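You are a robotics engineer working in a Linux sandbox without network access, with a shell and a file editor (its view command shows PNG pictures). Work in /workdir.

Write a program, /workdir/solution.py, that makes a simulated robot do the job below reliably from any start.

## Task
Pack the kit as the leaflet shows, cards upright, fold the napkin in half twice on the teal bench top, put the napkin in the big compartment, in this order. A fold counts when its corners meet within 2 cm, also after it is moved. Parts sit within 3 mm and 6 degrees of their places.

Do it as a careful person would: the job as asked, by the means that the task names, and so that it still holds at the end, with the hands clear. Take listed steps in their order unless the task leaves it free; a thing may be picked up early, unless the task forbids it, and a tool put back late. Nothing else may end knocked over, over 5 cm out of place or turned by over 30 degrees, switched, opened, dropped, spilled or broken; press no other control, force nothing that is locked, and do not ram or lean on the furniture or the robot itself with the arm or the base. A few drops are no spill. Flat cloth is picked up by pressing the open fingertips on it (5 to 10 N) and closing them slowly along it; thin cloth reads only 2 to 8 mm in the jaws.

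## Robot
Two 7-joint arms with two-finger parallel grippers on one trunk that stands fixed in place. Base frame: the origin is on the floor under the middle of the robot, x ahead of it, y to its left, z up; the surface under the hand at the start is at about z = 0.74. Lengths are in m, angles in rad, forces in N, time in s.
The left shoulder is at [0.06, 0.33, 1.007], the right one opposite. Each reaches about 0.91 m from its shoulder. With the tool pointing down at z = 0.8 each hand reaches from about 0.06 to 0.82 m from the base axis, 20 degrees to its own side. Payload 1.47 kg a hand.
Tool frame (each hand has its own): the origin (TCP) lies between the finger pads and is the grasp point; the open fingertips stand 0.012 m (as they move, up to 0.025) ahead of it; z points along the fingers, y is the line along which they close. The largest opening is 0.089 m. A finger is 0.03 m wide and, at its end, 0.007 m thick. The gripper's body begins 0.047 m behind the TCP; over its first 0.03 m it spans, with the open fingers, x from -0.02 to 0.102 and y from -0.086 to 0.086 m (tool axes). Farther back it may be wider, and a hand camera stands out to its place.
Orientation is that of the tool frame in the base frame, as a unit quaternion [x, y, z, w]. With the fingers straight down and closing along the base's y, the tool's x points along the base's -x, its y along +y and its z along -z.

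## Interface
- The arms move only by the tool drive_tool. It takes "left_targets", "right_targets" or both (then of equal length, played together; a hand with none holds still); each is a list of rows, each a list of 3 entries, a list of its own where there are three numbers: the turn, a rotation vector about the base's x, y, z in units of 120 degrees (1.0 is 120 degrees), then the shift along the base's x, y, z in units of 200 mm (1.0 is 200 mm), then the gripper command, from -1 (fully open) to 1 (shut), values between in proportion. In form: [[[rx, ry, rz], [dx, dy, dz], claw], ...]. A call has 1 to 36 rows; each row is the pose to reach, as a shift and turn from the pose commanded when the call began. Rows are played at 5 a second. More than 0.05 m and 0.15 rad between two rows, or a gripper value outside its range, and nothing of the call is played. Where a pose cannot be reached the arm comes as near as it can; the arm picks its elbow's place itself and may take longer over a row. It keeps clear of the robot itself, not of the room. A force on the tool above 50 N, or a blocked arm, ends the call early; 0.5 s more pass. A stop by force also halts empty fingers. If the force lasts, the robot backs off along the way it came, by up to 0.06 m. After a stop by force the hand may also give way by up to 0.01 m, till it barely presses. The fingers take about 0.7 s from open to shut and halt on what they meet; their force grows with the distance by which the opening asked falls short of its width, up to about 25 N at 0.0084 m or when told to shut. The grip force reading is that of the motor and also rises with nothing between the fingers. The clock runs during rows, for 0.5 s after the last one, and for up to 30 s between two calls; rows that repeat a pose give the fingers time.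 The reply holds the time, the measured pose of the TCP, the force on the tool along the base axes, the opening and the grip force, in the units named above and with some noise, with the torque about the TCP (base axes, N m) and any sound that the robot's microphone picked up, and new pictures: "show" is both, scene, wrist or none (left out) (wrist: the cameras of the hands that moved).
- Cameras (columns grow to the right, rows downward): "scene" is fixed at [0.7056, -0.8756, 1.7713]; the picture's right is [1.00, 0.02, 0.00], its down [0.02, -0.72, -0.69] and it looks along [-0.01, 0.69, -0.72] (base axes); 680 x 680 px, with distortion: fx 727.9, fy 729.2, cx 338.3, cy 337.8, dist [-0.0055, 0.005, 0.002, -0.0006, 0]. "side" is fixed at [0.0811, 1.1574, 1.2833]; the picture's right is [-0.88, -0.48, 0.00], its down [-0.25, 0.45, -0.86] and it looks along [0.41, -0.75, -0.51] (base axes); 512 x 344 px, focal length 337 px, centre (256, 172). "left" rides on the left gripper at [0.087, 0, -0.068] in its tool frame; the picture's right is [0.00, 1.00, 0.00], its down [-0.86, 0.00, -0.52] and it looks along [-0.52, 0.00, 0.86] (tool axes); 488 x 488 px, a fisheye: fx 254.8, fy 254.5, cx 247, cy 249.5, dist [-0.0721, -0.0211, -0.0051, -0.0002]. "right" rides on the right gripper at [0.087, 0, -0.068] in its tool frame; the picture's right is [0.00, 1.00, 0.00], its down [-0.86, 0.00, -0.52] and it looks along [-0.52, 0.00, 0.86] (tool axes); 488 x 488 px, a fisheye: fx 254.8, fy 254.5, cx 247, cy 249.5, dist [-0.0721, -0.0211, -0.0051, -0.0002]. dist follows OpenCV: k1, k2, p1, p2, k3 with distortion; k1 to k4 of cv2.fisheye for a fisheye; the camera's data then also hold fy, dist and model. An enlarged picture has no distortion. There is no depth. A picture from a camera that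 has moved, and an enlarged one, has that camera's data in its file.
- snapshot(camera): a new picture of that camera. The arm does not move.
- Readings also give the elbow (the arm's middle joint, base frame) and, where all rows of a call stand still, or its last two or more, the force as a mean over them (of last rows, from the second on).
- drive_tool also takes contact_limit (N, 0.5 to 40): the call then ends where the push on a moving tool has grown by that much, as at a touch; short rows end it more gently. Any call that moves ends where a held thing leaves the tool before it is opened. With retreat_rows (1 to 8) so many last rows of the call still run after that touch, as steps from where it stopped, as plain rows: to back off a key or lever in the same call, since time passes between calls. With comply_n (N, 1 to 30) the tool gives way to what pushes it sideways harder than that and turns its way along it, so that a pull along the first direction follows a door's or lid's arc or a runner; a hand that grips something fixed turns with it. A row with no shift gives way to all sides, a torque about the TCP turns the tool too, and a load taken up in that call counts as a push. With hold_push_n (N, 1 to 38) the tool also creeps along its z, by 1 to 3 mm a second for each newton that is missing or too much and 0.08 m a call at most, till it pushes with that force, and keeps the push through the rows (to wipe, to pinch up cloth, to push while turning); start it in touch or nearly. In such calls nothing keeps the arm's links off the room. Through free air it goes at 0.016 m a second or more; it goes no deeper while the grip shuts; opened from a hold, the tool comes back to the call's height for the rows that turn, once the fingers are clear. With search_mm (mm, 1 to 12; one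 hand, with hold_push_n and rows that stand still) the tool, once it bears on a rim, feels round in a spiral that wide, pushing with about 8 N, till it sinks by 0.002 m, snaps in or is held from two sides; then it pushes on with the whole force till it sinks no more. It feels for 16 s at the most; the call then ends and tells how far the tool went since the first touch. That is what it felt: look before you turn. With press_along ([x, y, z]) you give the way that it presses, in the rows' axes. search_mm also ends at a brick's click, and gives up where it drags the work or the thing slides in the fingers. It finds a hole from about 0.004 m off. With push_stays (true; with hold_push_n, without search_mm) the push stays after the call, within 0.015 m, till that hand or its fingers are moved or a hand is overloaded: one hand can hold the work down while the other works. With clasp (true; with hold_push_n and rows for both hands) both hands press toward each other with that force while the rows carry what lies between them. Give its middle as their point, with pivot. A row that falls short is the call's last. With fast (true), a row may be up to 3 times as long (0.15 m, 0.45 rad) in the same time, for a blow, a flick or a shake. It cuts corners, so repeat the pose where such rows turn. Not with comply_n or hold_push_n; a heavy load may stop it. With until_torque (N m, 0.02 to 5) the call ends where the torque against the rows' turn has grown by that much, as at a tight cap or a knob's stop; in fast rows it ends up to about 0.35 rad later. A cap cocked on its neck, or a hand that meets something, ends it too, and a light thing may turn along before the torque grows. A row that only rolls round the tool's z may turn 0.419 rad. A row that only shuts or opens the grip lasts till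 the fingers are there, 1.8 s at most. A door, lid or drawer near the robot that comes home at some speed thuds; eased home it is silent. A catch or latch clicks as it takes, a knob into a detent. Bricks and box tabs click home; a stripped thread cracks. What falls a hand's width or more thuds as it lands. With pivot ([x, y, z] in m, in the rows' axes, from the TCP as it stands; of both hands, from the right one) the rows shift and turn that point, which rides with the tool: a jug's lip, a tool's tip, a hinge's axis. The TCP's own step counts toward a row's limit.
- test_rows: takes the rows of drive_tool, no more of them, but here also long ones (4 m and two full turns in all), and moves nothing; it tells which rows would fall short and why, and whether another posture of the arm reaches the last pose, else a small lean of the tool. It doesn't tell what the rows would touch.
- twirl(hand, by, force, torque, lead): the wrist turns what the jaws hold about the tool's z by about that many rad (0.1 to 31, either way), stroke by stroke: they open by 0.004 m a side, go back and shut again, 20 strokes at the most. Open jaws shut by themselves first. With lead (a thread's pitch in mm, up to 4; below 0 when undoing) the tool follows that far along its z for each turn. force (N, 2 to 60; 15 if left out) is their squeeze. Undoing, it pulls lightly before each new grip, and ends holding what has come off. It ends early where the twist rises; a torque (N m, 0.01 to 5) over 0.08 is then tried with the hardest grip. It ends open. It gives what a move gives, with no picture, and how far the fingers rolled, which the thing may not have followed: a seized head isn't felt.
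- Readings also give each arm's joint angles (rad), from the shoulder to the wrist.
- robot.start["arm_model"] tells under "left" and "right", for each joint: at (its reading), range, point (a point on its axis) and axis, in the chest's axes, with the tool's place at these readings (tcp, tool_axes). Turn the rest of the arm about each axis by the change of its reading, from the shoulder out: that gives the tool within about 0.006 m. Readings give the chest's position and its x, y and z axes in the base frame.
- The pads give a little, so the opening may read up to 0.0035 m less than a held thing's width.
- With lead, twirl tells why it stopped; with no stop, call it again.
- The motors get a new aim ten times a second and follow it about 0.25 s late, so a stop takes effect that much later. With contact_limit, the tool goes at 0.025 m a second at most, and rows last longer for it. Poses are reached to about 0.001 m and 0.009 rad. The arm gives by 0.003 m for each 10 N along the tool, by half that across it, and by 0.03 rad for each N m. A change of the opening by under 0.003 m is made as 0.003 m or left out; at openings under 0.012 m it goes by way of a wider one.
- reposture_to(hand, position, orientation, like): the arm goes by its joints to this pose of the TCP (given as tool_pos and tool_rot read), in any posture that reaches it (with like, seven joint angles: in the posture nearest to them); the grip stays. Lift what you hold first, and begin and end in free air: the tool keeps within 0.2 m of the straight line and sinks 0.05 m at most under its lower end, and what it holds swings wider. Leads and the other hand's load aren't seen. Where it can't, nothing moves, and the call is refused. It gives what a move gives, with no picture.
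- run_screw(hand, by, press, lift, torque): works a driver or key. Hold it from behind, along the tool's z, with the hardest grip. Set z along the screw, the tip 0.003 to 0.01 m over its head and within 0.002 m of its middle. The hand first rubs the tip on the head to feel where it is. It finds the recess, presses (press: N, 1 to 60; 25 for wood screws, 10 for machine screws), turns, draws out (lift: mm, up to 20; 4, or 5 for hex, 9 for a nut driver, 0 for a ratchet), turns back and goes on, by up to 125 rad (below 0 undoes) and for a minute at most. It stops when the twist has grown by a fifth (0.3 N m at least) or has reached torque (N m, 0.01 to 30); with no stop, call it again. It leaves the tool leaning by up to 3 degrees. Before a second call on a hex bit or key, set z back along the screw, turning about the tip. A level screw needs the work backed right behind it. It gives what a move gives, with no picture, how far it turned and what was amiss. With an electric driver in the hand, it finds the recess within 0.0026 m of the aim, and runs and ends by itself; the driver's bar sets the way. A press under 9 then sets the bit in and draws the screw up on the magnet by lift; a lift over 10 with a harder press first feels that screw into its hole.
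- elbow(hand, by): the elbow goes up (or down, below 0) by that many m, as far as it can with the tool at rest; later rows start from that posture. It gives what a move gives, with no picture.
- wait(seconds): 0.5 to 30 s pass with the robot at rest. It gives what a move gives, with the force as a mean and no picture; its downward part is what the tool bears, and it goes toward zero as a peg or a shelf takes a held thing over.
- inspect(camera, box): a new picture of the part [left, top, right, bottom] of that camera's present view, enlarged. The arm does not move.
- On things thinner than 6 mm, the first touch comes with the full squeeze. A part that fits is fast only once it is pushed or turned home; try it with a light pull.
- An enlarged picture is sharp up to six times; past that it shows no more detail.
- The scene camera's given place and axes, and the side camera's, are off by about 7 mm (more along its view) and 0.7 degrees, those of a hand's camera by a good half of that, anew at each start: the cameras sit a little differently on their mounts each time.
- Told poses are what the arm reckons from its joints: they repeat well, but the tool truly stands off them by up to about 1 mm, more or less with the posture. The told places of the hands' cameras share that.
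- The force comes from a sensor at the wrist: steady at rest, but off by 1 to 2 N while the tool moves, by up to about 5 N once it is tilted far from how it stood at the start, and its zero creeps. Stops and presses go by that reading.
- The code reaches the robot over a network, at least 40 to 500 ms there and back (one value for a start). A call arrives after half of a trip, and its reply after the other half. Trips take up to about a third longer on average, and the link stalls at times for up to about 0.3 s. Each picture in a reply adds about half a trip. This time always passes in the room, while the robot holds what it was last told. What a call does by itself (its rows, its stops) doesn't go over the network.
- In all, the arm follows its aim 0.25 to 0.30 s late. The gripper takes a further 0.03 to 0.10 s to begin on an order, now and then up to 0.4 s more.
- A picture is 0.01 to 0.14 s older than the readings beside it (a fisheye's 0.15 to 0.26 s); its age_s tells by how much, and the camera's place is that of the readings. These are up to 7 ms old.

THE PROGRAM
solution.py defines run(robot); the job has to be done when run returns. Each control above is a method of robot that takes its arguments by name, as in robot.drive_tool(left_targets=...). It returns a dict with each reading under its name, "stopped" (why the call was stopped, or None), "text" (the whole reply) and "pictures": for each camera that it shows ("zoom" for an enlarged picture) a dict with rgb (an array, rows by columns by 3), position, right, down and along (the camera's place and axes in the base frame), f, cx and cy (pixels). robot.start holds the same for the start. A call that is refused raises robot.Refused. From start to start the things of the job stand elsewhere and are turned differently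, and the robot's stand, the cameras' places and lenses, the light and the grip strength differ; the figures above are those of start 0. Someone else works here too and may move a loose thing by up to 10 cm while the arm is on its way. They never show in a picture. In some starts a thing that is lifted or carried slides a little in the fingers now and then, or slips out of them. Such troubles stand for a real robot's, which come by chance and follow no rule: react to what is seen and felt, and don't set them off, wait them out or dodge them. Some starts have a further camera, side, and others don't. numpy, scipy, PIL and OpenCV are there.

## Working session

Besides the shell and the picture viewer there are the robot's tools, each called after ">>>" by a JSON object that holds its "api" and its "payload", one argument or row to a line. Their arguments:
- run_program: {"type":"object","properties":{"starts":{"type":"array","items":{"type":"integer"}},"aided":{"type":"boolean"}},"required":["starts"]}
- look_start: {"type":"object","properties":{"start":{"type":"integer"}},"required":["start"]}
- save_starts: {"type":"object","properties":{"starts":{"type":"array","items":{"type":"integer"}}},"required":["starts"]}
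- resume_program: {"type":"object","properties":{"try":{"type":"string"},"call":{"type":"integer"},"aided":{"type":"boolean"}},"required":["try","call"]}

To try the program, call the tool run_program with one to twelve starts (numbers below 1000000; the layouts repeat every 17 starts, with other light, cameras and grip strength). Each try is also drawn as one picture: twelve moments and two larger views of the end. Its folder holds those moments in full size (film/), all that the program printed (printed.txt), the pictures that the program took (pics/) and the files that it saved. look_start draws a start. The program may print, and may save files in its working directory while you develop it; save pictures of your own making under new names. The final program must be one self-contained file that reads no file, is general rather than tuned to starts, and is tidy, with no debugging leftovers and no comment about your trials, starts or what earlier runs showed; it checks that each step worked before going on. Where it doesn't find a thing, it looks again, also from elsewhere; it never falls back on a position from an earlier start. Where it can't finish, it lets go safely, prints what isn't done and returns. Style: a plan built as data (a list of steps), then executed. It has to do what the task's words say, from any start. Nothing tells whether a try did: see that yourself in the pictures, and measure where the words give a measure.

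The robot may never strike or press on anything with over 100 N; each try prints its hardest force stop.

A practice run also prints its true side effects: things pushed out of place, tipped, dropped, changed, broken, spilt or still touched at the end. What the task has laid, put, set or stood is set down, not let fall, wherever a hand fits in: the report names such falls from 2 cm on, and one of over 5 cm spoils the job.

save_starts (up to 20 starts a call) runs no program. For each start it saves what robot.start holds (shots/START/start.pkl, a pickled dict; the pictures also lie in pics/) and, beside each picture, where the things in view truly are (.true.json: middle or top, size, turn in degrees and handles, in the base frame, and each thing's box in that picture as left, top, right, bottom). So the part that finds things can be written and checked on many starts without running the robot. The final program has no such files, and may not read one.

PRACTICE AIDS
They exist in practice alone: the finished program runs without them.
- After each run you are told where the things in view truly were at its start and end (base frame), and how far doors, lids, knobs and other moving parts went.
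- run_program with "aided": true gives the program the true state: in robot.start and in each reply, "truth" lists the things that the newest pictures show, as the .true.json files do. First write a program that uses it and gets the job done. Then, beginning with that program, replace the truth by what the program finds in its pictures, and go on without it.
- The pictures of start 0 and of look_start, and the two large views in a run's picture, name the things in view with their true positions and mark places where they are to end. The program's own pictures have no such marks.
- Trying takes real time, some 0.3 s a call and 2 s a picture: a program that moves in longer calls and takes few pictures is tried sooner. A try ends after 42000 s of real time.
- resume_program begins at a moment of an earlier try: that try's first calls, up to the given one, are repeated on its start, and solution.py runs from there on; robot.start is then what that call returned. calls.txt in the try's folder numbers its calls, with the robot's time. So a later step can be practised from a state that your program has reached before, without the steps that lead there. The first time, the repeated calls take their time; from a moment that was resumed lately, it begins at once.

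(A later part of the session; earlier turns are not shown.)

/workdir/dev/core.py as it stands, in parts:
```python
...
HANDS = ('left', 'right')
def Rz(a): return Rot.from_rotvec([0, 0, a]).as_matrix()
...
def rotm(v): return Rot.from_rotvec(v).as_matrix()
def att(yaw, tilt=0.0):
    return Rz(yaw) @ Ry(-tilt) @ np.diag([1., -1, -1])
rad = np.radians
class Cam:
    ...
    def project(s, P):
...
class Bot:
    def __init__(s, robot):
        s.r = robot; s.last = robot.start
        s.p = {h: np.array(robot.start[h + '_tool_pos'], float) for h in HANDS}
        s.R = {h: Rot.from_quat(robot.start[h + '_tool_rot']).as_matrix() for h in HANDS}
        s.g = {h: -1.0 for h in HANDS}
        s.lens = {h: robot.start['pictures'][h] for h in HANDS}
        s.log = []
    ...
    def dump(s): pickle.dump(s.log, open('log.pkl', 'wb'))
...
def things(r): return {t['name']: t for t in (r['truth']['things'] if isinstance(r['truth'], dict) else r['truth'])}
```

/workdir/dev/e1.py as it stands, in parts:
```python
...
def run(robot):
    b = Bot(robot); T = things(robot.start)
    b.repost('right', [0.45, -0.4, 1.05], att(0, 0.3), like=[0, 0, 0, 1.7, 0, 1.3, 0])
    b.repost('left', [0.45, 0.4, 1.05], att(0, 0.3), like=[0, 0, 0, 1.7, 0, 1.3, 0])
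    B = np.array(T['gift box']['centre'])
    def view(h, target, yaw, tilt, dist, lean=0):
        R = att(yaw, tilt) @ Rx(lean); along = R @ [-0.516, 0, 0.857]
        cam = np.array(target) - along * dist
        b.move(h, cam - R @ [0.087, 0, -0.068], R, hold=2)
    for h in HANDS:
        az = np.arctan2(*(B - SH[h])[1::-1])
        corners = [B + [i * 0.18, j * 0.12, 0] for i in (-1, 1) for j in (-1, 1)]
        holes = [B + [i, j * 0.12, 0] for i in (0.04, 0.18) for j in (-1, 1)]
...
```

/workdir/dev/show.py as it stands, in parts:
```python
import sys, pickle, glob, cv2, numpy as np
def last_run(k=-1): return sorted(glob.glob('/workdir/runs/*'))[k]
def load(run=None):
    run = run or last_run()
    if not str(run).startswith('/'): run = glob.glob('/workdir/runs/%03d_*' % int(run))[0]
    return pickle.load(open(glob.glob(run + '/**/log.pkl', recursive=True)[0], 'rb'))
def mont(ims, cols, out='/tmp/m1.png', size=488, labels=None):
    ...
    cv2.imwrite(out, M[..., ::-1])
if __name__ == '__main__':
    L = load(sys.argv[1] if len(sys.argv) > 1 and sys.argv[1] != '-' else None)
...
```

View /tmp/m1.png

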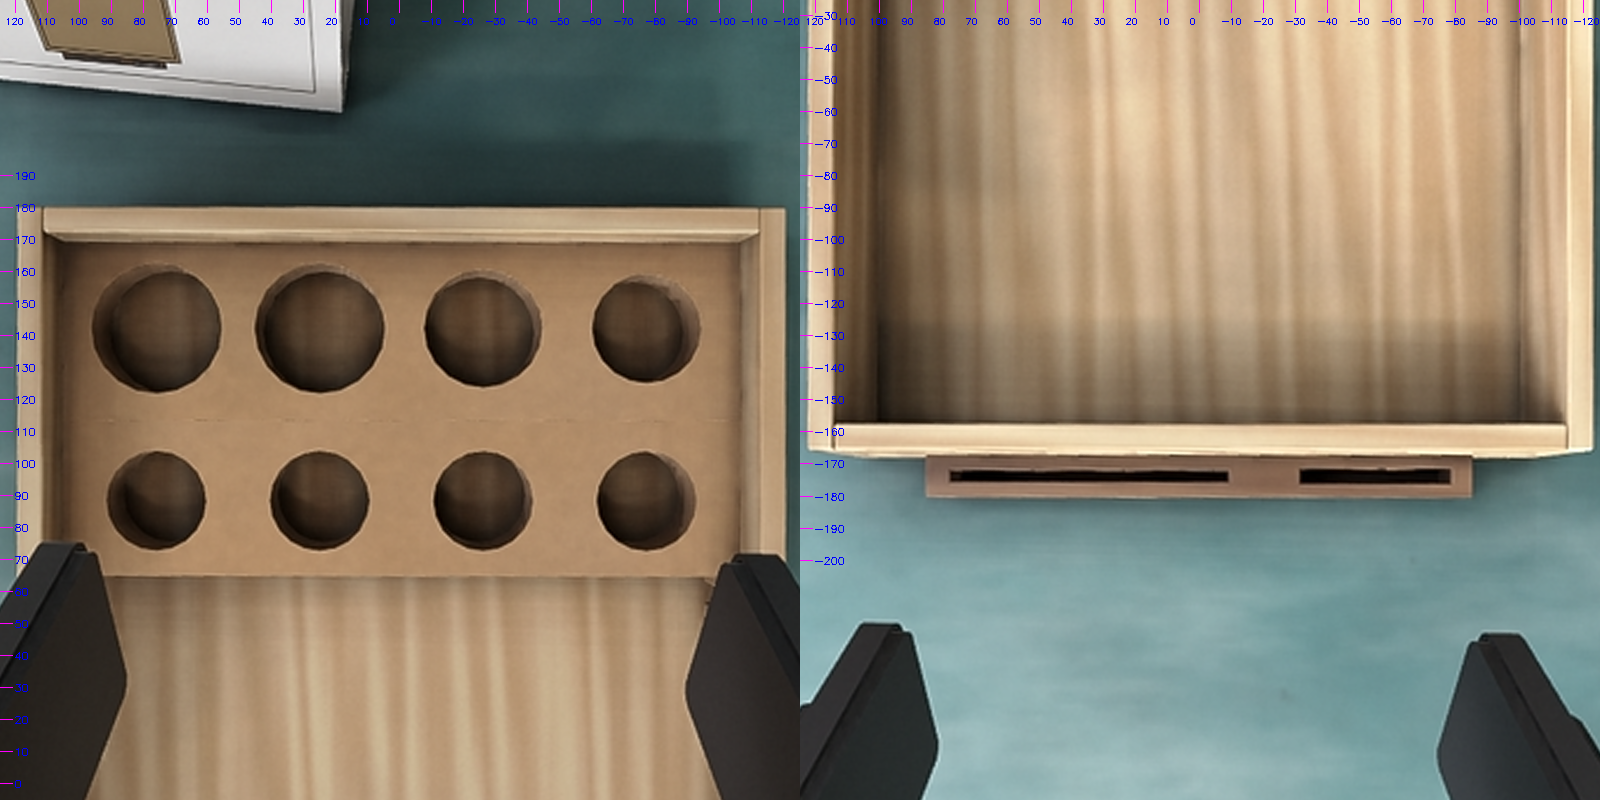

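```bash
cd /workdir; cat > dev/fitgeo.py <<'E'
import sys; sys.path.insert(0,'dev')
from show import *; from core import *
from scipy.sparse import lil_matrix
G0=dict(uf=.180,un=-.166,hw=.118,wall=.008,zr=.036,zi=.022,ub=.1435,ufr=.089,pitch=.052,r0=.0205,r1=.0205,r2=.0186,r3=.0171,rj=.0156,
        zl=.018,ul=-.180,lw=.087,us=-.1735,sw0=.0021,sw1=.0026,s0a=.0795,s0b=-.0115,s1a=-.031,s1b=-.080,bias=0.)
keys=list(G0)
def model(G):
    P=[];N=[];K=[];Z=[]   # point, in-plane normal toward the brighter side, kind
    def line(a,b,n,k,step=.006):
        a=np.array(a);b=np.array(b); m=max(2,int(step and CNT.setdefault(len(K),np.linalg.norm(b-a)/step)))
        for t in (np.arange(m)+.5)/m: P.append(a+(b-a)*t);N.append(n);K.append(k)
    for j in range(4):
        v=(1.5-j)*G['pitch']
        for u,r in ((G['ub'],G['r%d'%j]),(G['ufr'],G['rj'])):
            for a in np.arange(24)*np.pi/12+.05:
                n=np.array([np.cos(a),np.sin(a),0]); P.append(np.array([u,v,G['zi']])+r*n);N.append(n);K.append('hole')
    uf,un,hw,w,z=G['uf'],G['un'],G['hw'],G['wall'],G['zr']
    for s in (-1,1):
        line([un+.004,s*hw,z],[uf-.004,s*hw,z],[0,-s,0],'out')
        line([un+.012,s*(hw-w),z],[.035,s*(hw-w),z],[0,s,0],'in')
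        line([.075,s*(hw-w),z],[uf-.012,s*(hw-w),z],[0,s,0],'in')
    line([uf,-hw+.004,z],[uf,hw-.004,z],[-1,0,0],'out'); line([un,-hw+.004,z],[un,hw-.004,z],[1,0,0],'out')
    line([uf-w,-hw+.012,z],[uf-w,hw-.012,z],[1,0,0],'in'); line([un+w,-hw+.012,z],[un+w,hw-.012,z],[-1,0,0],'in')
    for a,b,sw in ((G['s0a'],G['s0b'],G['sw0']),(G['s1a'],G['s1b'],G['sw1'])):
        for s in (-1,1): line([G['us']+s*sw,a-.003,G['zl']],[G['us']+s*sw,b+.003,G['zl']],[s,0,0],'slot',.004)
        line([G['us']-.001,a,G['zl']],[G['us']+.001,a,G['zl']],[0,1,0],'slot',.0005); line([G['us']-.001,b,G['zl']],[G['us']+.001,b,G['zl']],[0,-1,0],'slot',.0005)
    return np.array(P),np.array(N,float),np.array(K)
CNT={}
def corr(l,x):
    c=Cam(l); c.p=c.p+c.R@x[:3]; c.R=c.R@rotm(x[3:6]); c.cx+=OFF[0]; c.cy+=OFF[1]; return c
OFF=[0,0]
def grip_mask(l,cam):
    h=l['h']; p=np.array(l['read'][h+'_tool_pos']); R=Rot.from_quat(l['read'][h+'_tool_rot']).as_matrix(); w=l['read'][h+'_gripper_width']/2
    m=np.zeros(l['rgb'].shape[:2],np.uint8)
    for s in (-1,1):
        pts=[[x,s*y,z] for x in np.linspace(-.022,.022,3) for z,ys in ((.03 if w<.04 else .02,(w-.005,w+.014)),(-.02,(w-.005,w+.025)),(-.05,(w-.01,w+.04))) for y in ys]
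        cv2.fillConvexPoly(m,cv2.convexHull(np.clip(cam.project(p+np.array(pts)@R.T),-5000,5000).astype(np.int32)),1)
    pts=[[x,y,z] for x in (-.04,.04) for y in np.linspace(-.06,.06,5) for z in (-.055,-.09)]
    cv2.fillConvexPoly(m,cv2.convexHull(np.clip(cam.project(p+np.array(pts)@R.T),-5000,5000).astype(np.int32)),1)
    return m
def world(P,b): return P@Rz(b[2]).T+[b[0],b[1],0.74+b[3]]
def measure(l,cam,P,N,K,b,rng):
    W=world(P,b); Nw=N@Rz(b[2]).T; Tw=np.cross(Nw,[0,0,1.])
    uv=cam.project(W); t=cam.project(W+Tw*1e-3)-uv; nn=cam.project(W+Nw*1e-3)-uv
    t/=np.linalg.norm(t,axis=1,keepdims=True)+1e-9; n=np.stack([-t[:,1],t[:,0]],1); sc=(n*nn).sum(1); n*=np.sign(sc)[:,None]; sc=abs(sc)
    view=cam.p-W; side=(view*Nw).sum(1)
    ok=(uv.min(1)>8)&(uv.max(1)<480)&(sc>.5)
    ok&=~(np.isin(K,['out','in'])&(side<0.005))     # only where the top face is a silhouette
    # holes and slots hidden by the walls
    s=(0.776-W[:,2])/view[:,2]; Q=(W+view*s[:,None]-[b[0],b[1],0])@Rz(b[2])
    ok&=~((K=='hole')&((Q[:,0]>.17)|(abs(Q[:,1])>.108)))&~((K=='slot')&(Q[:,0]>-.168))
    iu=np.clip(uv,0,487).astype(int); ok&=l['mask'][iu[:,1],iu[:,0]]==0
    R=int(rng*2); d=np.arange(-R,R+1)*.5
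    S=0
    for o in (-1.5,0,1.5):
        q=(uv[:,None]+n[:,None]*d[None,:,None]+t[:,None]*o).astype(np.float32); S=S+cv2.remap(l['g'],q[...,0],q[...,1],cv2.INTER_CUBIC)
    g=S[:,3:]-S[:,:-3]; dd=(d[3:]+d[:-3])/2
    j=np.clip((g*np.exp(-(dd/rng)**2*.5)).argmax(1),1,len(dd)-2); i=np.arange(len(j))
    a,bb,c=g[i,j-1],g[i,j],g[i,j+1]; off=dd[j]+np.clip(.5*(a-c)/np.minimum(a-2*bb+c,-1e-6),-1,1)*.5
    ok&=(bb>15)&(j>1)&(j<len(dd)-2)
    return np.nonzero(ok)[0],(uv+n*off[:,None])[ok],n[ok]
if __name__=='__main__':
    V=[];B=[]
    for si,r in enumerate(('005_start0','005_start4','005_start7','004_start0')):
        L=load('/workdir/runs/'+r); T=things(L[0])['gift box']
        if si<3: B.append([*T['centre'][:2],rad(T['yaw']+90),0])
        for i,l in enumerate(L):
            if si==3:
                if i not in (1,6,7,8): continue
                l['h']='left'
            elif l['tag'] in HANDS and 'model' not in l: l['h']=l['tag']
            else: continue
            l['s']=si%3; l['c']=l['s']*2+HANDS.index(l['h']); l['g']=cv2.GaussianBlur(cv2.cvtColor(l['rgb'],cv2.COLOR_RGB2GRAY).astype(np.float32),(0,0),.7)
            l['mask']=grip_mask(l,Cam(l)); V.append(l)
    nG=len(keys); nv=len(V)
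    x=np.concatenate([[G0[k] for k in keys],np.ravel(B),np.zeros(36),np.zeros(2),np.zeros(nv*6)]); x0=x.copy()
    for it,rng in enumerate((12,10,7,5,4,3,3,3)):
        def unpack(x): return dict(zip(keys,x[:nG])),x[nG:nG+12].reshape(3,4),x[nG+12:nG+48].reshape(6,6),x[nG+48:nG+50]*1000,x[nG+50:].reshape(nv,6)
        G,Bx,C,o,E=unpack(x); OFF[:]=o; P,N,K=model(G)
        M=[measure(l,corr(l,C[l['c']]+E[k]),P,N,K,Bx[l['s']],rng if it>3 else rng*max(1,l['f']/600)) for k,l in enumerate(V)]
        sig=np.concatenate([np.full(nG,1e-5 if it<3 else 3e-3),np.tile([.01,.01,.02,.0001],3),np.tile([.004]*3+[.007]*3,6),[1e-3 if it>3 else 1e-6]*2,np.tile([3e-4]*3+[5e-4]*3,nv)])
        sig[keys.index('zr')]=1e-5; sig[keys.index('uf')]=1e-5
        def rv(x,k,pre):
            G,Bx,C,o,E=unpack(x); OFF[:]=o; l=V[k]; i,uv,n=M[k]
            return ((corr(l,C[l['c']]+E[k]).project(world(pre[i],Bx[l['s']]))-uv)*n).sum(1)-G['bias']*1000
        for inner in range(3):
            Pm=model(unpack(x)[0])[0]; dP=[]
            for j in range(nG):
                y=x.copy(); y[j]+=1e-5; dP.append(model(unpack(y)[0])[0])
            H=np.diag(1/sig**2); g=(x-x0)/sig**2; allr=[]
            for k,l in enumerate(V):
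                r=rv(x,k,Pm); allr.append(r)
                cols=list(range(nG))+list(range(nG+4*l['s'],nG+4*l['s']+4))+list(range(nG+12+6*l['c'],nG+18+6*l['c']))+[nG+48,nG+49]+list(range(nG+50+6*k,nG+56+6*k))
                J=[]
                for j in cols:
                    y=x.copy(); y[j]+=1e-5; J.append((rv(y,k,dP[j] if j<nG else Pm)-r)/1e-5)
                J=np.array(J).T; w=1/(1+(r/(rng/6))**2)/1.0
                H[np.ix_(cols,cols)]+=J.T@(J*w[:,None]); g[cols]+=J.T@(r*w)
            x=x-np.linalg.solve(H,g)
        print(it,np.median(abs(np.concatenate(allr))),sum(map(len,allr)))
    G,Bx,C,o,E=unpack(x); np.set_printoptions(precision=2,suppress=True,linewidth=150)
    print({k:round(v*1000,2) for k,v in G.items()}); print('off',o); print(Bx*[1000,1000,57.3,1000]); print(C*1000); print('per view',E.std(0)*1000)
    print(np.array([np.median(abs(r)) for r in allr]))
    pickle.dump((G,Bx,C,o),open('/tmp/geo.pkl','wb'))
    P,N,K=model(G); ims=[]
    for k in (1,2,4,6,15,-3):
        l=V[k]; im=cv2.resize(l['rgb'],None,fx=2,fy=2); uv=corr(l,C[l['c']]+E[k]).project(world(P,Bx[l['s']]))
        for p in uv[M[k][0]]: cv2.circle(im,tuple(np.round(p*2+.5).astype(int)),1,(0,255,0),-1)
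        for p in M[k][1]: cv2.circle(im,tuple(np.round(p*2+.5).astype(int)),1,(255,0,0),-1)
        ims.append(im)
    mont(ims,3,size=600)
E
time python3 dev/fitgeo.py
```

```text
0 0.4832191288983903 16718
1 0.34521465542289465 16608
2 0.3142781682574416 16464
3 0.10808826081290435 16407
4 0.09510067269633526 16221
5 0.09208692370935995 16360
6 0.09242361863298315 16311
7 0.09253686210446477 16358
{'uf': np.float64(180.0), 'un': np.float64(-165.59), 'hw': np.float64(117.75), 'wall': np.float64(7.53), 'zr': np.float64(36.0), 'zi': np.float64(22.39), 'ub': np.float64(144.23), 'ufr': np.float64(88.33), 'pitch': np.float64(53.01), 'r0': np.float64(21.01), 'r1': np.float64(20.99), 'r2': np.float64(19.0), 'r3': np.float64(17.54), 'rj': np.float64(16.0), 'zl': np.float64(17.32), 'ul': np.float64(-180.0), 'lw': np.float64(87.0), 'us': np.float64(-172.94), 'sw0': np.float64(1.97), 'sw1': np.float64(2.52), 's0a': np.float64(81.73), 's0b': np.float64(-9.9), 's1a': np.float64(-32.97), 's1b': np.float64(-82.48), 'bias': np.float64(0.31)}
off [-0.15 -0.55]
[[ 645.55   62.94    0.88   -0.08]
 [ 630.76 -160.4     0.44   -0.03]
 [ 614.48  -36.07   -3.11    0.  ]]
[[ 0.94 -0.42 -5.57  2.17 -2.5   1.05]
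 [-0.75 -3.85  1.97 -0.28 -5.21 -1.64]
 [ 6.16  5.01 -5.19 -2.28 -1.89 -5.22]
 [ 2.45 -0.36  9.23 -3.44 -5.31 -6.91]
 [ 0.26 -3.18  7.11  3.65  6.26 -5.67]
 [ 2.21  1.6   0.26  1.26 -1.94  0.99]]
per view [0.21 0.2  0.17 0.17 0.18 0.14]
[0.11 0.15 0.14 0.12 0.07 0.12 0.12 0.13 0.13 0.19 0.12 0.06 0.08 0.09 0.28 0.17 0.06 0.13 0.12 0.09 0.12 0.12 0.07 0.08 0.09 0.17 0.07 0.1  0.18
 0.09 0.14 0.18 0.11 0.06 0.06 0.08 0.06 0.11 0.07 0.11 0.11 0.07 0.09 0.11 0.1  0.07 0.13 0.19 0.24 0.14 0.13 0.1  0.08 0.11 0.21 0.06 0.08 0.07
 0.07 0.05 0.07 0.06 0.06 0.06 0.06 0.07 0.19 0.06 0.12 0.41]
real	0m9.555s
user	0m15.394s
sys	0m0.351s
```

View /tmp/m1.png

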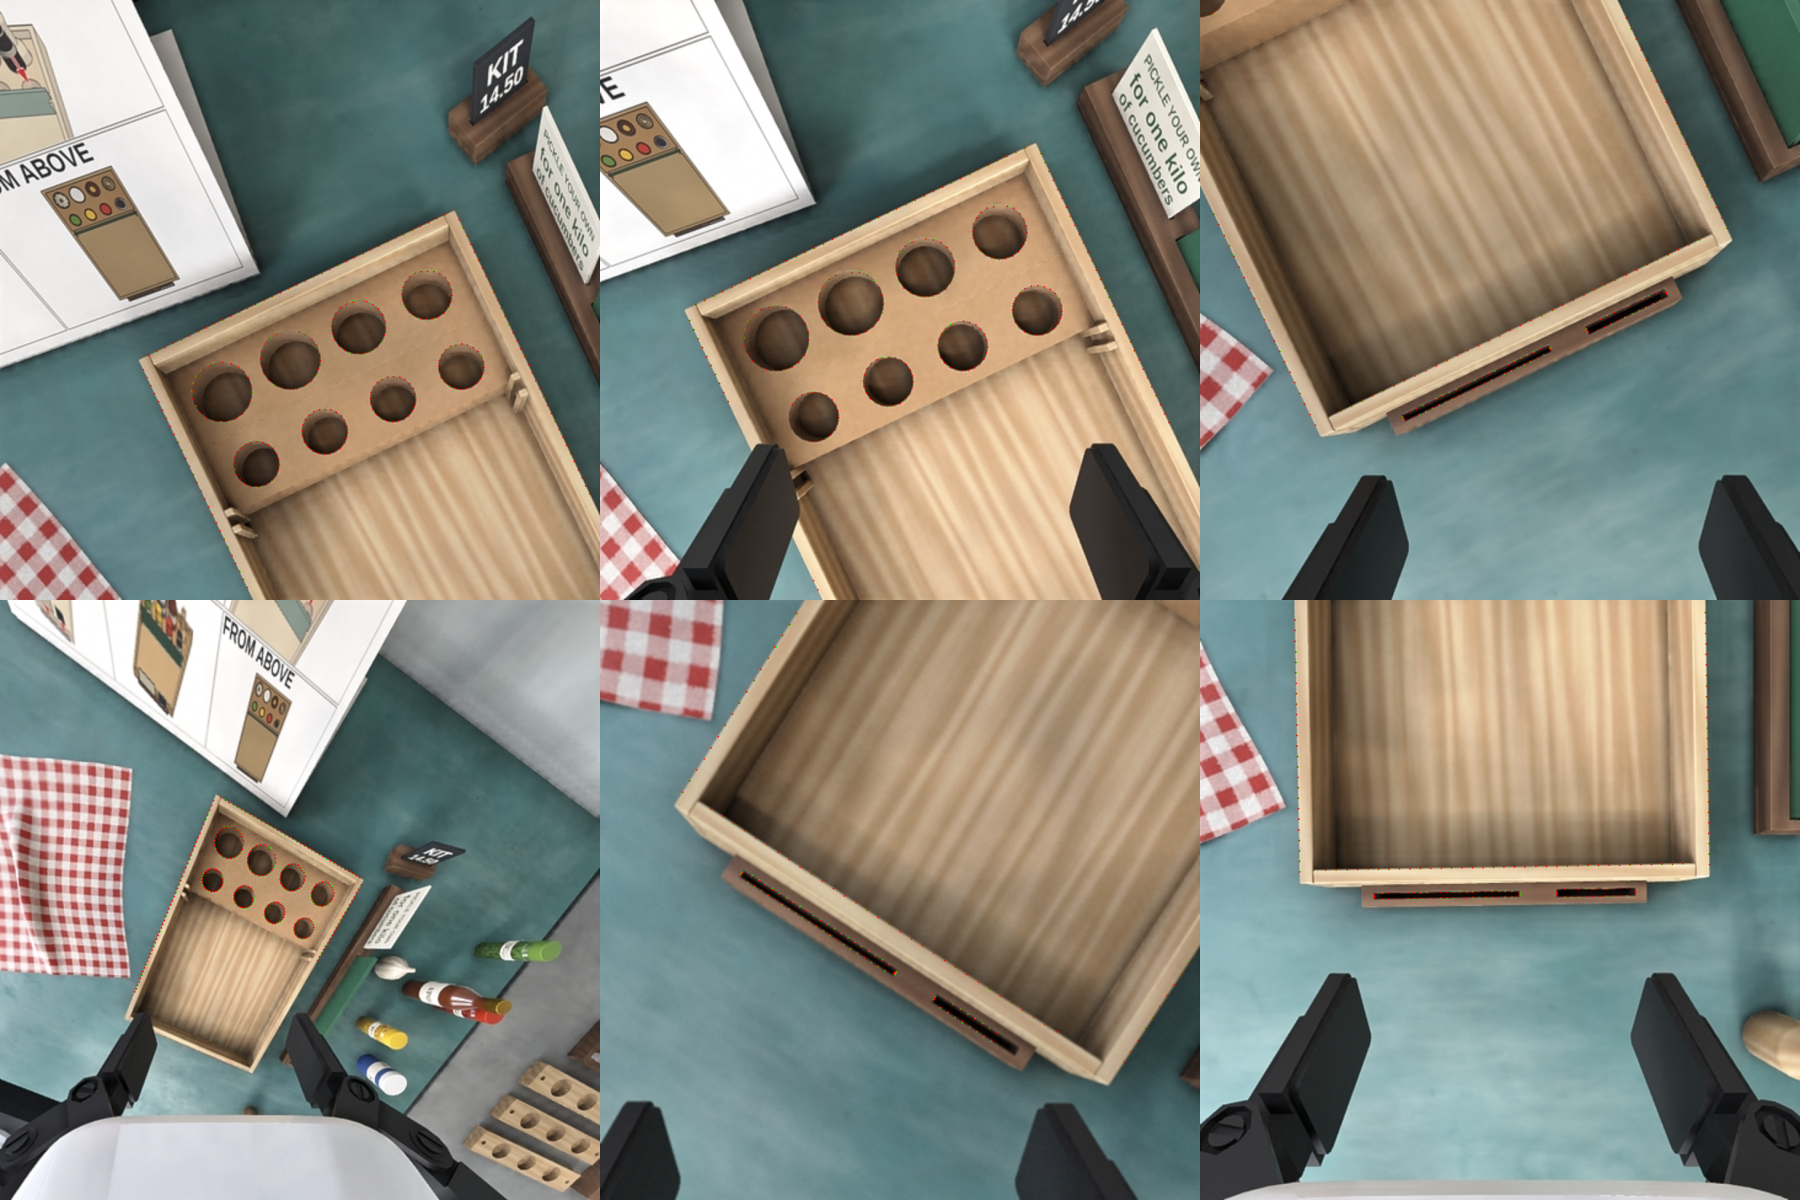

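```bash
cd /workdir
cat > /tmp/a.py <<'E'
import sys; sys.path.insert(0,'dev')
from fitgeo import *
import fitgeo
G,Bx,C,o=pickle.load(open('/tmp/geo.pkl','rb')); OFF[:]=o
def rect(l,cam,O,A,Bv,ra,rb,res,tick=0.005,gain=1):
    a=np.arange(ra[0],ra[1],res*np.sign(ra[1]-ra[0])); b=np.arange(rb[0],rb[1],res*np.sign(rb[1]-rb[0]))
    P=O+a[:,None,None]*A+b[None,:,None]*Bv; uv=cam.project(P).astype(np.float32)
    im=cv2.remap(l['rgb'],uv[...,0],uv[...,1],cv2.INTER_CUBIC); im=(255*(im/255.)**(1/gain)).astype(np.uint8)
    for k in np.arange(-0.3,0.3,tick):
        i=int(round((k-a[0])/(a[1]-a[0]))); j=int(round((k-b[0])/(b[1]-b[0])))
        if 0<=i<len(a): im[i,::6]=(255,0,255); cv2.putText(im,'%d'%round(k*1000),(2,i-2),0,.4,(0,0,255))
        if 0<=j<len(b): im[::6,j]=(255,0,255); cv2.putText(im,'%d'%round(k*1000),(j+2,32),0,.4,(0,0,255))
    return im
if __name__=='__main__':
    L=load(4); R=Rz(Bx[0][2]); ims=[rect(L[4],corr(L[4],C[0]),world(np.array([0,0,.036]),Bx[0]),R[:,0],R[:,1],(.075,.035),(.125,.085),.04/480)]
    for si,r in enumerate(('005_start0','005_start4','005_start7')):
        L=load('/workdir/runs/'+r)
        for hi,h in enumerate(HANDS):
            for k in ((13,14) if si+hi==0 else (14,)):
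                l=L[k+15*hi]; p=np.array(l['read'][h+'_tool_pos']); R=Rot.from_quat(l['read'][h+'_tool_rot']).as_matrix(); print(l['read'][h+'_gripper_width'],l['read'][h+'_finger_force'])
                w=.025 if k==14 else .05
                ims.append(rect(l,corr(l,C[si*2+hi]),p+R[:,0]*.015,R[:,2],R[:,1],(.03,.03-2*w),(-w,w),2*w/480,w/5,gain=2))
    mont(ims,4,size=480)
E
cp /tmp/a.py dev/rect.py; python3 /tmp/a.py
```

```text
0.0447 0.0
0.0 19.6
0.0 20.0
0.0 23.0
0.0 21.5
0.0 14.9
0.0 17.5
```

View /tmp/m1.png

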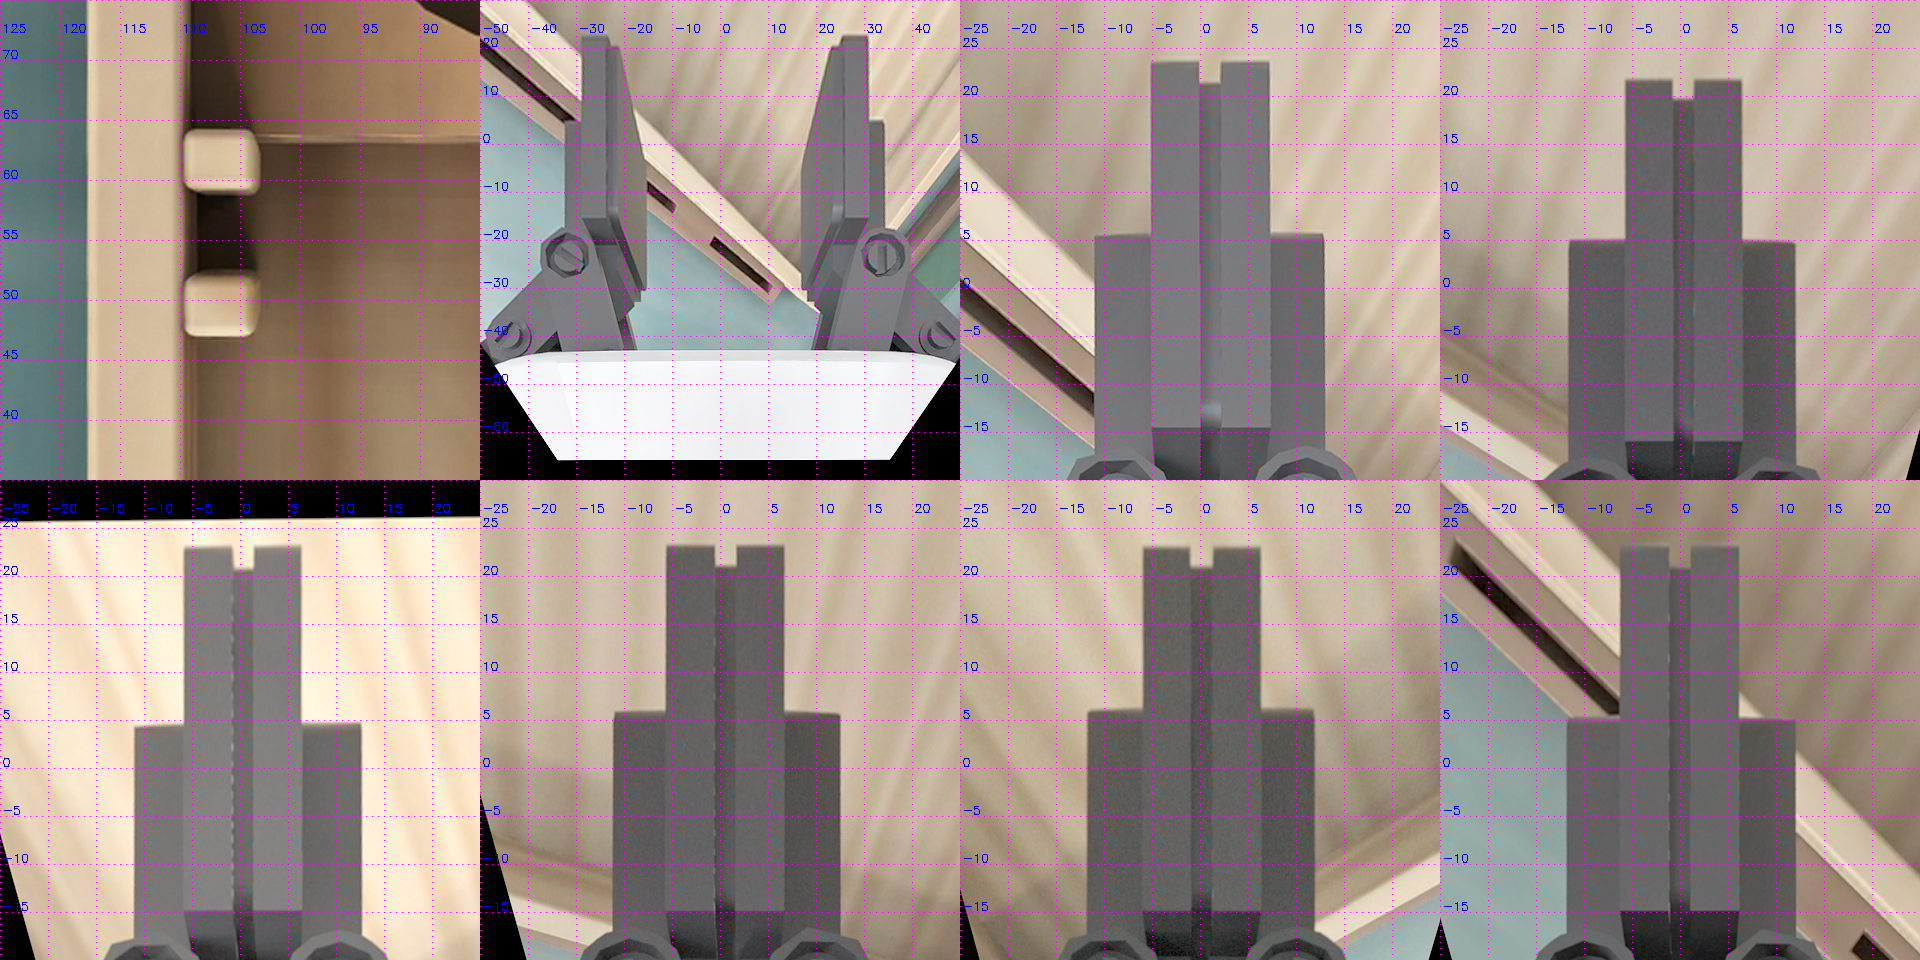

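```bash
cd /workdir
cat > dev/p0_base.py <<'E'
import cv2
import numpy as np
from scipy.spatial.transform import Rotation

HANDS = ('left', 'right')
BENCH = 0.74
MM = 0.001
UP = np.array([0.0, 0.0, 1.0])
EYE = np.array([0.087, 0.0, -0.068])      # the hand camera in the tool frame
GAZE = np.array([-0.516, 0.0, 0.857])     # its line of sight
OPEN = 0.0887
rad = np.radians
norm = np.linalg.norm


class Trouble(Exception):
    """A step that cannot be finished."""


# ---------------------------------------------------------------- geometry

def turn(vector):
    return cv2.Rodrigues(np.array(vector, float))[0]


def turn_of(matrix):
    return Rotation.from_matrix(matrix).as_rotvec()


def wrap(angle, period=2 * np.pi):
    return (angle + period / 2) % period - period / 2


def heading(angle):
    return np.array([np.cos(angle), np.sin(angle), 0.0])


def bearing(vector):
    return np.arctan2(vector[1], vector[0])


def unit(vectors):
    return vectors / (norm(vectors, axis=-1, keepdims=True) + 1e-12)


class Pose:
    """A place and an attitude; pose @ other chains two, pose(points) maps points."""

    def __init__(self, p=(0, 0, 0), R=np.eye(3)):
        self.p, self.R = np.array(p, float), np.array(R, float)

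    def __matmul__(self, other):
        return Pose(self(other.p), self.R @ other.R)

    def __call__(self, points):
        return np.asarray(points, float) @ self.R.T + self.p

    def __add__(self, shift):
        return Pose(self.p + shift, self.R)

    def inv(self):
        return Pose(-self.p @ self.R, self.R.T)

    def nudged(self, x):
        """Shifted by x[:3] and turned by x[3:], both in its own axes."""
        return self @ Pose(x[:3], turn(x[3:6]))

    def at_height(self, z):
        return Pose([self.p[0], self.p[1], z], self.R)

    def toward(self, other, share):
        return Pose(self.p + share * (other.p - self.p), turn(share * turn_of(other.R @ self.R.T)) @ self.R)

    def gap(self, other):
        return norm(other.p - self.p), norm(turn_of(other.R @ self.R.T))

    @property
    def yaw(self):
        return bearing(self.R[:, 0])


def upright(p, yaw=0.0):
    return Pose(p, turn([0, 0, yaw]))


def tool(p, yaw, tilt=0.0):
    """A tool pose: the camera stands out toward yaw, and the fingers lean that way by tilt."""
    return Pose(p, turn([0, 0, yaw]) @ turn([0, -tilt, 0]) @ np.diag([1.0, -1.0, -1.0]))


def viewpoint(target, yaw, tilt, distance):
    """The tool pose whose camera looks straight at the target."""
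    R = tool(target, yaw, tilt).R
    return Pose(np.asarray(target) - R @ (GAZE * distance + EYE), R)


def corners(low, high):
    return np.array([[x, y, z] for x in (low[0], high[0]) for y in (low[1], high[1]) for z in (low[2], high[2])])


# ---------------------------------------------------------------- cameras

class View:
    """A picture, its lens, and the poses of the camera and of the hand that took it."""

    def __init__(self, data, hand=None, tcp=None, width=OPEN):
        self.rgb = data['rgb']
        u, _, vt = np.linalg.svd(np.array([data['right'], data['down'], data['along']], float).T)
        self.told = self.eye = Pose(data['position'], u @ vt)
        self.f = np.array([data['f'], data.get('fy', data['f'])])
        self.c = np.array([data['cx'], data['cy']]) - 0.5
        self.model, self.k = data.get('model'), data.get('dist')
        self.hand, self.tcp, self.width = hand, tcp, width

    def bend(self, angle):
        a2 = angle * angle
        return angle * (1 + a2 * (self.k[0] + a2 * (self.k[1] + a2 * (self.k[2] + a2 * self.k[3]))))

    def project(self, points, eye=None):
        eye = eye or self.eye
        local = (np.asarray(points, float) - eye.p) @ eye.R
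        xy, z = local[..., :2], local[..., 2:]
        if self.model == 'fisheye':
            r = norm(xy, axis=-1, keepdims=True) + 1e-12
            return xy / r * self.bend(np.minimum(np.arctan2(r, z), 1.35)) * self.f + self.c
        return xy / np.maximum(z, 1e-4) * self.f + self.c

    def inside(self, pixels, margin=3):
        ok = (pixels.min(-1) > margin) & (pixels[..., 0] < self.rgb.shape[1] - 1 - margin)
        ok &= pixels[..., 1] < self.rgb.shape[0] - 1 - margin
        return ok & (norm(pixels - self.c, axis=-1) < 236 - margin) if self.model == 'fisheye' else ok


def sample(image, pixels):
    """The image's values at an array of pixel positions."""
    flat = np.clip(pixels, -9, 9000).reshape(-1, 2).astype(np.float32)
    count = len(flat)
    flat = np.concatenate([flat, np.zeros((-count % 1024 or 1024, 2), np.float32)]).reshape(-1, 1024, 2)
    values = cv2.remap(image, flat, None, cv2.INTER_LINEAR)
    return values.reshape(-1, *image.shape[2:])[:count].reshape(*pixels.shape[:-1], *image.shape[2:])


# ---------------------------------------------------------------- arms

class Linkage:
    """The joints of one arm, to tell which poses it reaches and in which posture."""

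    def __init__(self, model, chest):
        self.zero = np.array(model['at'])
        self.limits = np.array(model['range'])
        self.points = chest(model['point'])
        self.axes = unit(np.array(model['axis'])) @ chest.R.T
        self.tcp = chest @ Pose(model['tcp'], np.array(model['tool_axes']).T)
        self.shoulder = self.points[0]

    def forward(self, joints):
        """The tool's pose, and the points and axes of the joints."""
        R, p, points, axes = np.eye(3), np.zeros(3), [], []
        for point, axis, angle in zip(self.points, self.axes, joints - self.zero):
            points.append(R @ point + p)
            axes.append(R @ axis)
            R = R @ turn(axis * angle)
            p = points[-1] - R @ point
        return Pose(p, R) @ self.tcp, np.array(points), np.array(axes)

    def spare(self, pose):
        """How much reach is left at this pose, with the wrist on the shoulder's side."""
        way = self.shoulder - pose([0, 0, -0.247])
        along = way @ pose.R[:, 2]
        return 0.649 - np.hypot(along, norm(way - along * pose.R[:, 2]) - 0.076)

    def azimuth(self, point):
        return bearing(np.asarray(point) - self.shoulder)

    def posture(self, pose):
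        """Joint angles for the pose with the elbow up and the wrist unflipped, or None."""
        start = self.azimuth(pose.p)
        joints = np.array([start * self.axes[0, 2], 0.2, 0, 1.6, 0, 1.2, 0])
        weights = np.array([1, 1, 0.6, 1, 0.6, 1, 1.5])
        for step in range(70):
            now, points, axes = self.forward(joints)
            error = np.concatenate([pose.p - now.p, 0.3 * turn_of(pose.R @ now.R.T)])
            if step > 35 and norm(error) < 1e-4:
                inside = (joints > self.limits[:, 0] + 0.12) & (joints < self.limits[:, 1] - 0.12)
                return joints if inside.all() else None
            J = np.vstack([np.cross(axes, now.p - points).T, 0.3 * axes.T]) * weights
            inverse = J.T @ np.linalg.inv(J @ J.T + 2e-4 * np.eye(6))
            wish = -0.3 * joints * [0, 0, 1, 0, 1, 0, 0] * (step < 35)
            change = weights * (inverse @ (error - J @ wish) + wish)
            joints = joints + change * min(1, 0.3 / (abs(change).max() + 1e-9))
        return None
E
cat > dev/p1_hand.py <<'E'


class Hand:
    """One arm with its gripper and camera."""

    def __init__(self, rig, name):
        start = rig.robot.start
        self.rig, self.robot, self.name = rig, rig.robot, name
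        chest = Pose(start['chest position'], np.array(start['chest axes']).T)
        self.arm = Linkage(start['arm_model'][name], chest)
        self.side = 1 if name == 'left' else -1
        self.rest = tool([0.42, 0.45 * self.side, 1.06], 0.2 * self.side, 0.15)
        self.claw = -1.0
        self.lens = View(start['pictures'][name])
        self.mount = self.pose.inv() @ self.lens.told
        self.fix = np.zeros(6)

    def read(self, what):
        return np.array(self.rig.reading[f'{self.name}_{what}'])

    @property
    def pose(self):
        return Pose(self.read('tool_pos'), Rotation.from_quat(self.read('tool_rot')).as_matrix())

    @property
    def width(self):
        return float(self.read('gripper_width'))

    @staticmethod
    def row(start, pose, claw):
        return [(turn_of(pose.R @ start.R.T) / rad(120)).tolist(), ((pose.p - start.p) / 0.2).tolist(), float(claw)]

    def play(self, poses, claws=None, start=None, **options):
        """Drives through the poses, one a row; tells why it ended early, if it did."""
        claws = [self.claw] * len(poses) if claws is None else list(claws)
        start = start or self.pose
        for first in range(0, len(poses), 36):
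            part = slice(first, first + 36)
            rows = [self.row(start, pose, claw) for pose, claw in zip(poses[part], claws[part])]
            reply = self.rig.note(self.robot.drive_tool(**{self.name + '_targets': rows}, **options))
            start, self.claw = poses[part][-1], claws[part][-1]
            short = [str(value) for key, value in reply.items() if 'out of reach' in key]
            if reply['stopped'] or short:
                return reply['stopped'] or 'out of reach: ' + short[0]
        return None

    @staticmethod
    def between(start, goals, pace):
        """Poses from start through the goals, at most pace apart, easing in and out of each leg."""
        poses = []
        for goal in goals:
            length, angle = start.gap(goal)
            count = int(np.ceil(1.2 * max(length / pace, angle / min(0.14, 5 * pace), 1e-6)))
            shares = np.arange(1, count + 1) / count
            poses += [start.toward(goal, s - 0.2 * np.sin(2 * np.pi * s) / (2 * np.pi)) for s in shares]
            start = goal
        return poses

    def move(self, *goals, pace=0.045, hold=0, start=None, **options):
        start = start or self.pose
        return self.play(self.between(start, goals, pace) + [goals[-1]] * hold, start=start, **options)

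    def grip(self, width):
        """Sets the opening; a width of 0 squeezes with the full force."""
        claw = float(np.clip(1 - 2 * width / 0.0893, -1, 1))
        return self.play([self.pose] * 2, [claw] * 2)

    def reposture(self, pose):
        joints = self.arm.posture(pose)
        if joints is None:
            return False
        try:
            self.rig.note(self.robot.reposture_to(
                hand=self.name, position=pose.p.tolist(), like=joints.tolist(),
                orientation=Rotation.from_matrix(pose.R).as_quat().tolist()))
        except self.robot.Refused:
            return False
        return True

    def look(self, points=None, pad=5):
        """A new picture from this hand: the whole fisheye, or enlarged round the points."""
        if points is None:
            data = self.rig.note(self.robot.snapshot(camera=self.name))['pictures'][self.name]
        else:
            pixels = self.lens.project(points, (self.pose @ self.mount).nudged(self.fix))
            middle = np.clip((pixels.min(0) + pixels.max(0)) / 2, 60, 428)
            half = np.clip(np.ptp(pixels, axis=0).max() / 2 + pad, 30, 150)
            box = np.clip([middle - half, middle + half], 0, 488).ravel().astype(int).tolist()
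            data = self.rig.note(self.robot.inspect(camera=self.name, box=box))['pictures']['zoom']
        view = View(data, self, None, self.width)
        view.tcp = view.told @ self.mount.inv()
        view.eye = view.told.nudged(self.fix)
        return view


class Rig:
    """The robot with its latest readings."""

    def __init__(self, robot):
        self.robot, self.reading = robot, dict(robot.start)
        self.left, self.right = self.hands = [Hand(self, name) for name in HANDS]

    def note(self, reply):
        self.reading.update(reply)
        return reply
E
cat > dev/dbg.py <<'E'


# ---- dev only
import pickle
LOG = []
TAG = ['']
_look = Hand.look
def look(self, *a, **k):
    v = _look(self, *a, **k)
    import sys
    LOG.append(dict(rgb=v.rgb, tag=TAG[0] or sys._getframe(1).f_code.co_name, hand=self.name, told=(v.told.p, v.told.R), tcp=(v.tcp.p, v.tcp.R), f=v.f, c=v.c, model=v.model, k=v.k,
                    width=v.width, fix=self.fix.copy(), truth=self.rig.reading.get('truth'), joints=self.read('joint angles'), meas=(self.pose.p, self.pose.R), clock=self.rig.reading.get('clock')))
    return v
Hand.look = look
def dump(): pickle.dump(LOG, open('log.pkl', 'wb'))
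def things(r): return {t['name']: t for t in (r['truth']['things'] if isinstance(r['truth'], dict) else r['truth'])}
np.set_printoptions(precision=4, suppress=True, linewidth=160)
E
cat > dev/e1.py <<'E'
def run(robot):
    rig = Rig(robot); T = things(robot.start)
    box = upright([*T['gift box']['centre'][:2], BENCH], rad(T['gift box']['yaw'] + 90))
    for h in rig.hands: print(h.reposture(h.rest), end=' ')
    for h in (rig.right, rig.left):
        def go(p):
            e = h.move(p, hold=2)
            if e: print(h.name, e)
        TAG[0] = 'first'; go(viewpoint([0.58, 0.15 * h.side, BENCH], -0.3 * h.side, rad(20), 0.45)); h.look()
        az = h.arm.azimuth(box.p)
        for yaw, tilt, dist, du in ((0, 31, .36, -.04), (-50, 5, .3, -0.05), (50, 5, .3, -0.05), (0, 45, .3, 0.08), (0, 20, .22, -0.02)):
            p = viewpoint(box([du, 0, 0.02]), az + rad(yaw), rad(tilt), dist)
            if h.arm.spare(p) < 0.02: print('spare', h.name, yaw, h.arm.spare(p))
            go(p); TAG[0] = 'cal'; h.look(box(corners([-.18, -.12, .02], [.18, .12, .03])))
        go(viewpoint(box([-0.01, 0, 0]), az, rad(25), 0.22))
        h.grip(0.06); TAG[0] = 'fing'; h.look(h.pose(corners([-.015, -.04, -.01], [.015, .04, .025]))); h.grip(OPEN)
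        if h is rig.right:
            for x, dy, tilt in ((0.48, -0.27, 15), (0.76, -0.27, 31), (0.62, -0.36, 25)):
                TAG[0] = 'jars'; go(viewpoint([x, box.p[1] + dy, BENCH], 0, rad(tilt), 0.36)); h.look()
        else:
            TAG[0] = 'napkin'; go(viewpoint([0.58, box.p[1] + 0.35, BENCH], 0, rad(20), 0.36)); h.look(upright([0.6, box.p[1] + 0.35, BENCH])(corners([-.25, -.25, 0], [.25, .25, 0])))
            L = things(rig.reading).get('pickling kit leaflet')
            c = np.array(L['centre']) if L else np.array([0.93, box.p[1] + 0.26, 0.873])
            TAG[0] = 'leaflet'; go(viewpoint(c + [0, 0, 0.06], 0, rad(70), 0.33)); h.look(upright(c + [-0.04, -0.06, -0.07])(corners([0, -.11, -.03], [0, .11, .03])))
        go(h.rest)
    dump()
E
cat > b.sh <<'E'
#!/bin/bash
# dev build: parts + debug hooks + experiment
cd /workdir; cat dev/p[0-9]_*.py dev/dbg.py $1 > solution.py; python3 -m py_compile solution.py
E
chmod +x b.sh; ./b.sh dev/e1.py
cat > /tmp/a.py <<'E'
import pickle,time
exec(open('/workdir/solution.py').read())
class R: pass
r=R(); r.start=pickle.load(open('/workdir/shots/0/start.pkl','rb')); rig=Rig(r)
for h in rig.hands:
    print(h.arm.forward(h.read('joint angles'))[0].gap(h.pose), h.mount.p)
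    for p in (h.rest, tool([0.5,0.35*h.side,1.0],0,0.3), tool([0.899,0.119*h.side,0.79],-0.24*h.side,rad(45)), tool([0.47,0,0.79],0,rad(45)), tool([0.55,0.2*h.side,0.79],1.57,0),tool([0.77,0.28*h.side,0.8],0,0)):
        t=time.time(); q=h.arm.posture(p); print(q, round(h.arm.spare(p),3), round(time.time()-t,3))
E
python3 /tmp/a.py
```

```text
(np.float64(0.0003750031515538376), np.float64(0.0009104409652349099)) [ 0.0854 -0.001  -0.068 ]
[-0.3219 -0.461  -0.0087  2.2548  0.0168  1.1991 -0.1353] 0.257 0.008
[-0.0421 -0.3284 -0.0083  2.3752  0.0173  0.7951 -0.061 ] 0.289 0.008
[ 0.2492  1.4154 -0.0065  0.6366 -0.0037  0.3042  0.0137] 0.005 0.008
[ 1.012   0.3738 -0.2356  2.2557 -1.7023  0.4611  2.3936] 0.306 0.008
[ 0.26    0.3862 -0.0003  2.0915  0.0002  0.6638  1.8293] 0.217 0.01
[0.0706 1.124  0.     0.7821 0.     1.2354 0.0703] 0.012 0.008
(np.float64(0.0011146989987268715), np.float64(0.0027298735510659063)) [ 0.0862 -0.0004 -0.0682]
[-0.3229 -0.4615 -0.0087  2.2551  0.0167  1.1994 -0.1357] 0.257 0.008
[-0.0429 -0.3291 -0.0083  2.3758  0.0172  0.7954 -0.0612] 0.289 0.008
[ 0.2486  1.4114 -0.0065  0.6443 -0.0037  0.3006  0.0136] 0.005 0.007
[ 1.0117  0.3731 -0.2352  2.2565 -1.7021  0.4616  2.3937] 0.306 0.008
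[ 0.2589  0.3857  0.0002  2.0923 -0.0001  0.6636 -1.3107] 0.217 0.008
[ 0.0699  1.1225 -0.      0.7853 -0.      1.234   0.0702] 0.012 0.008
```

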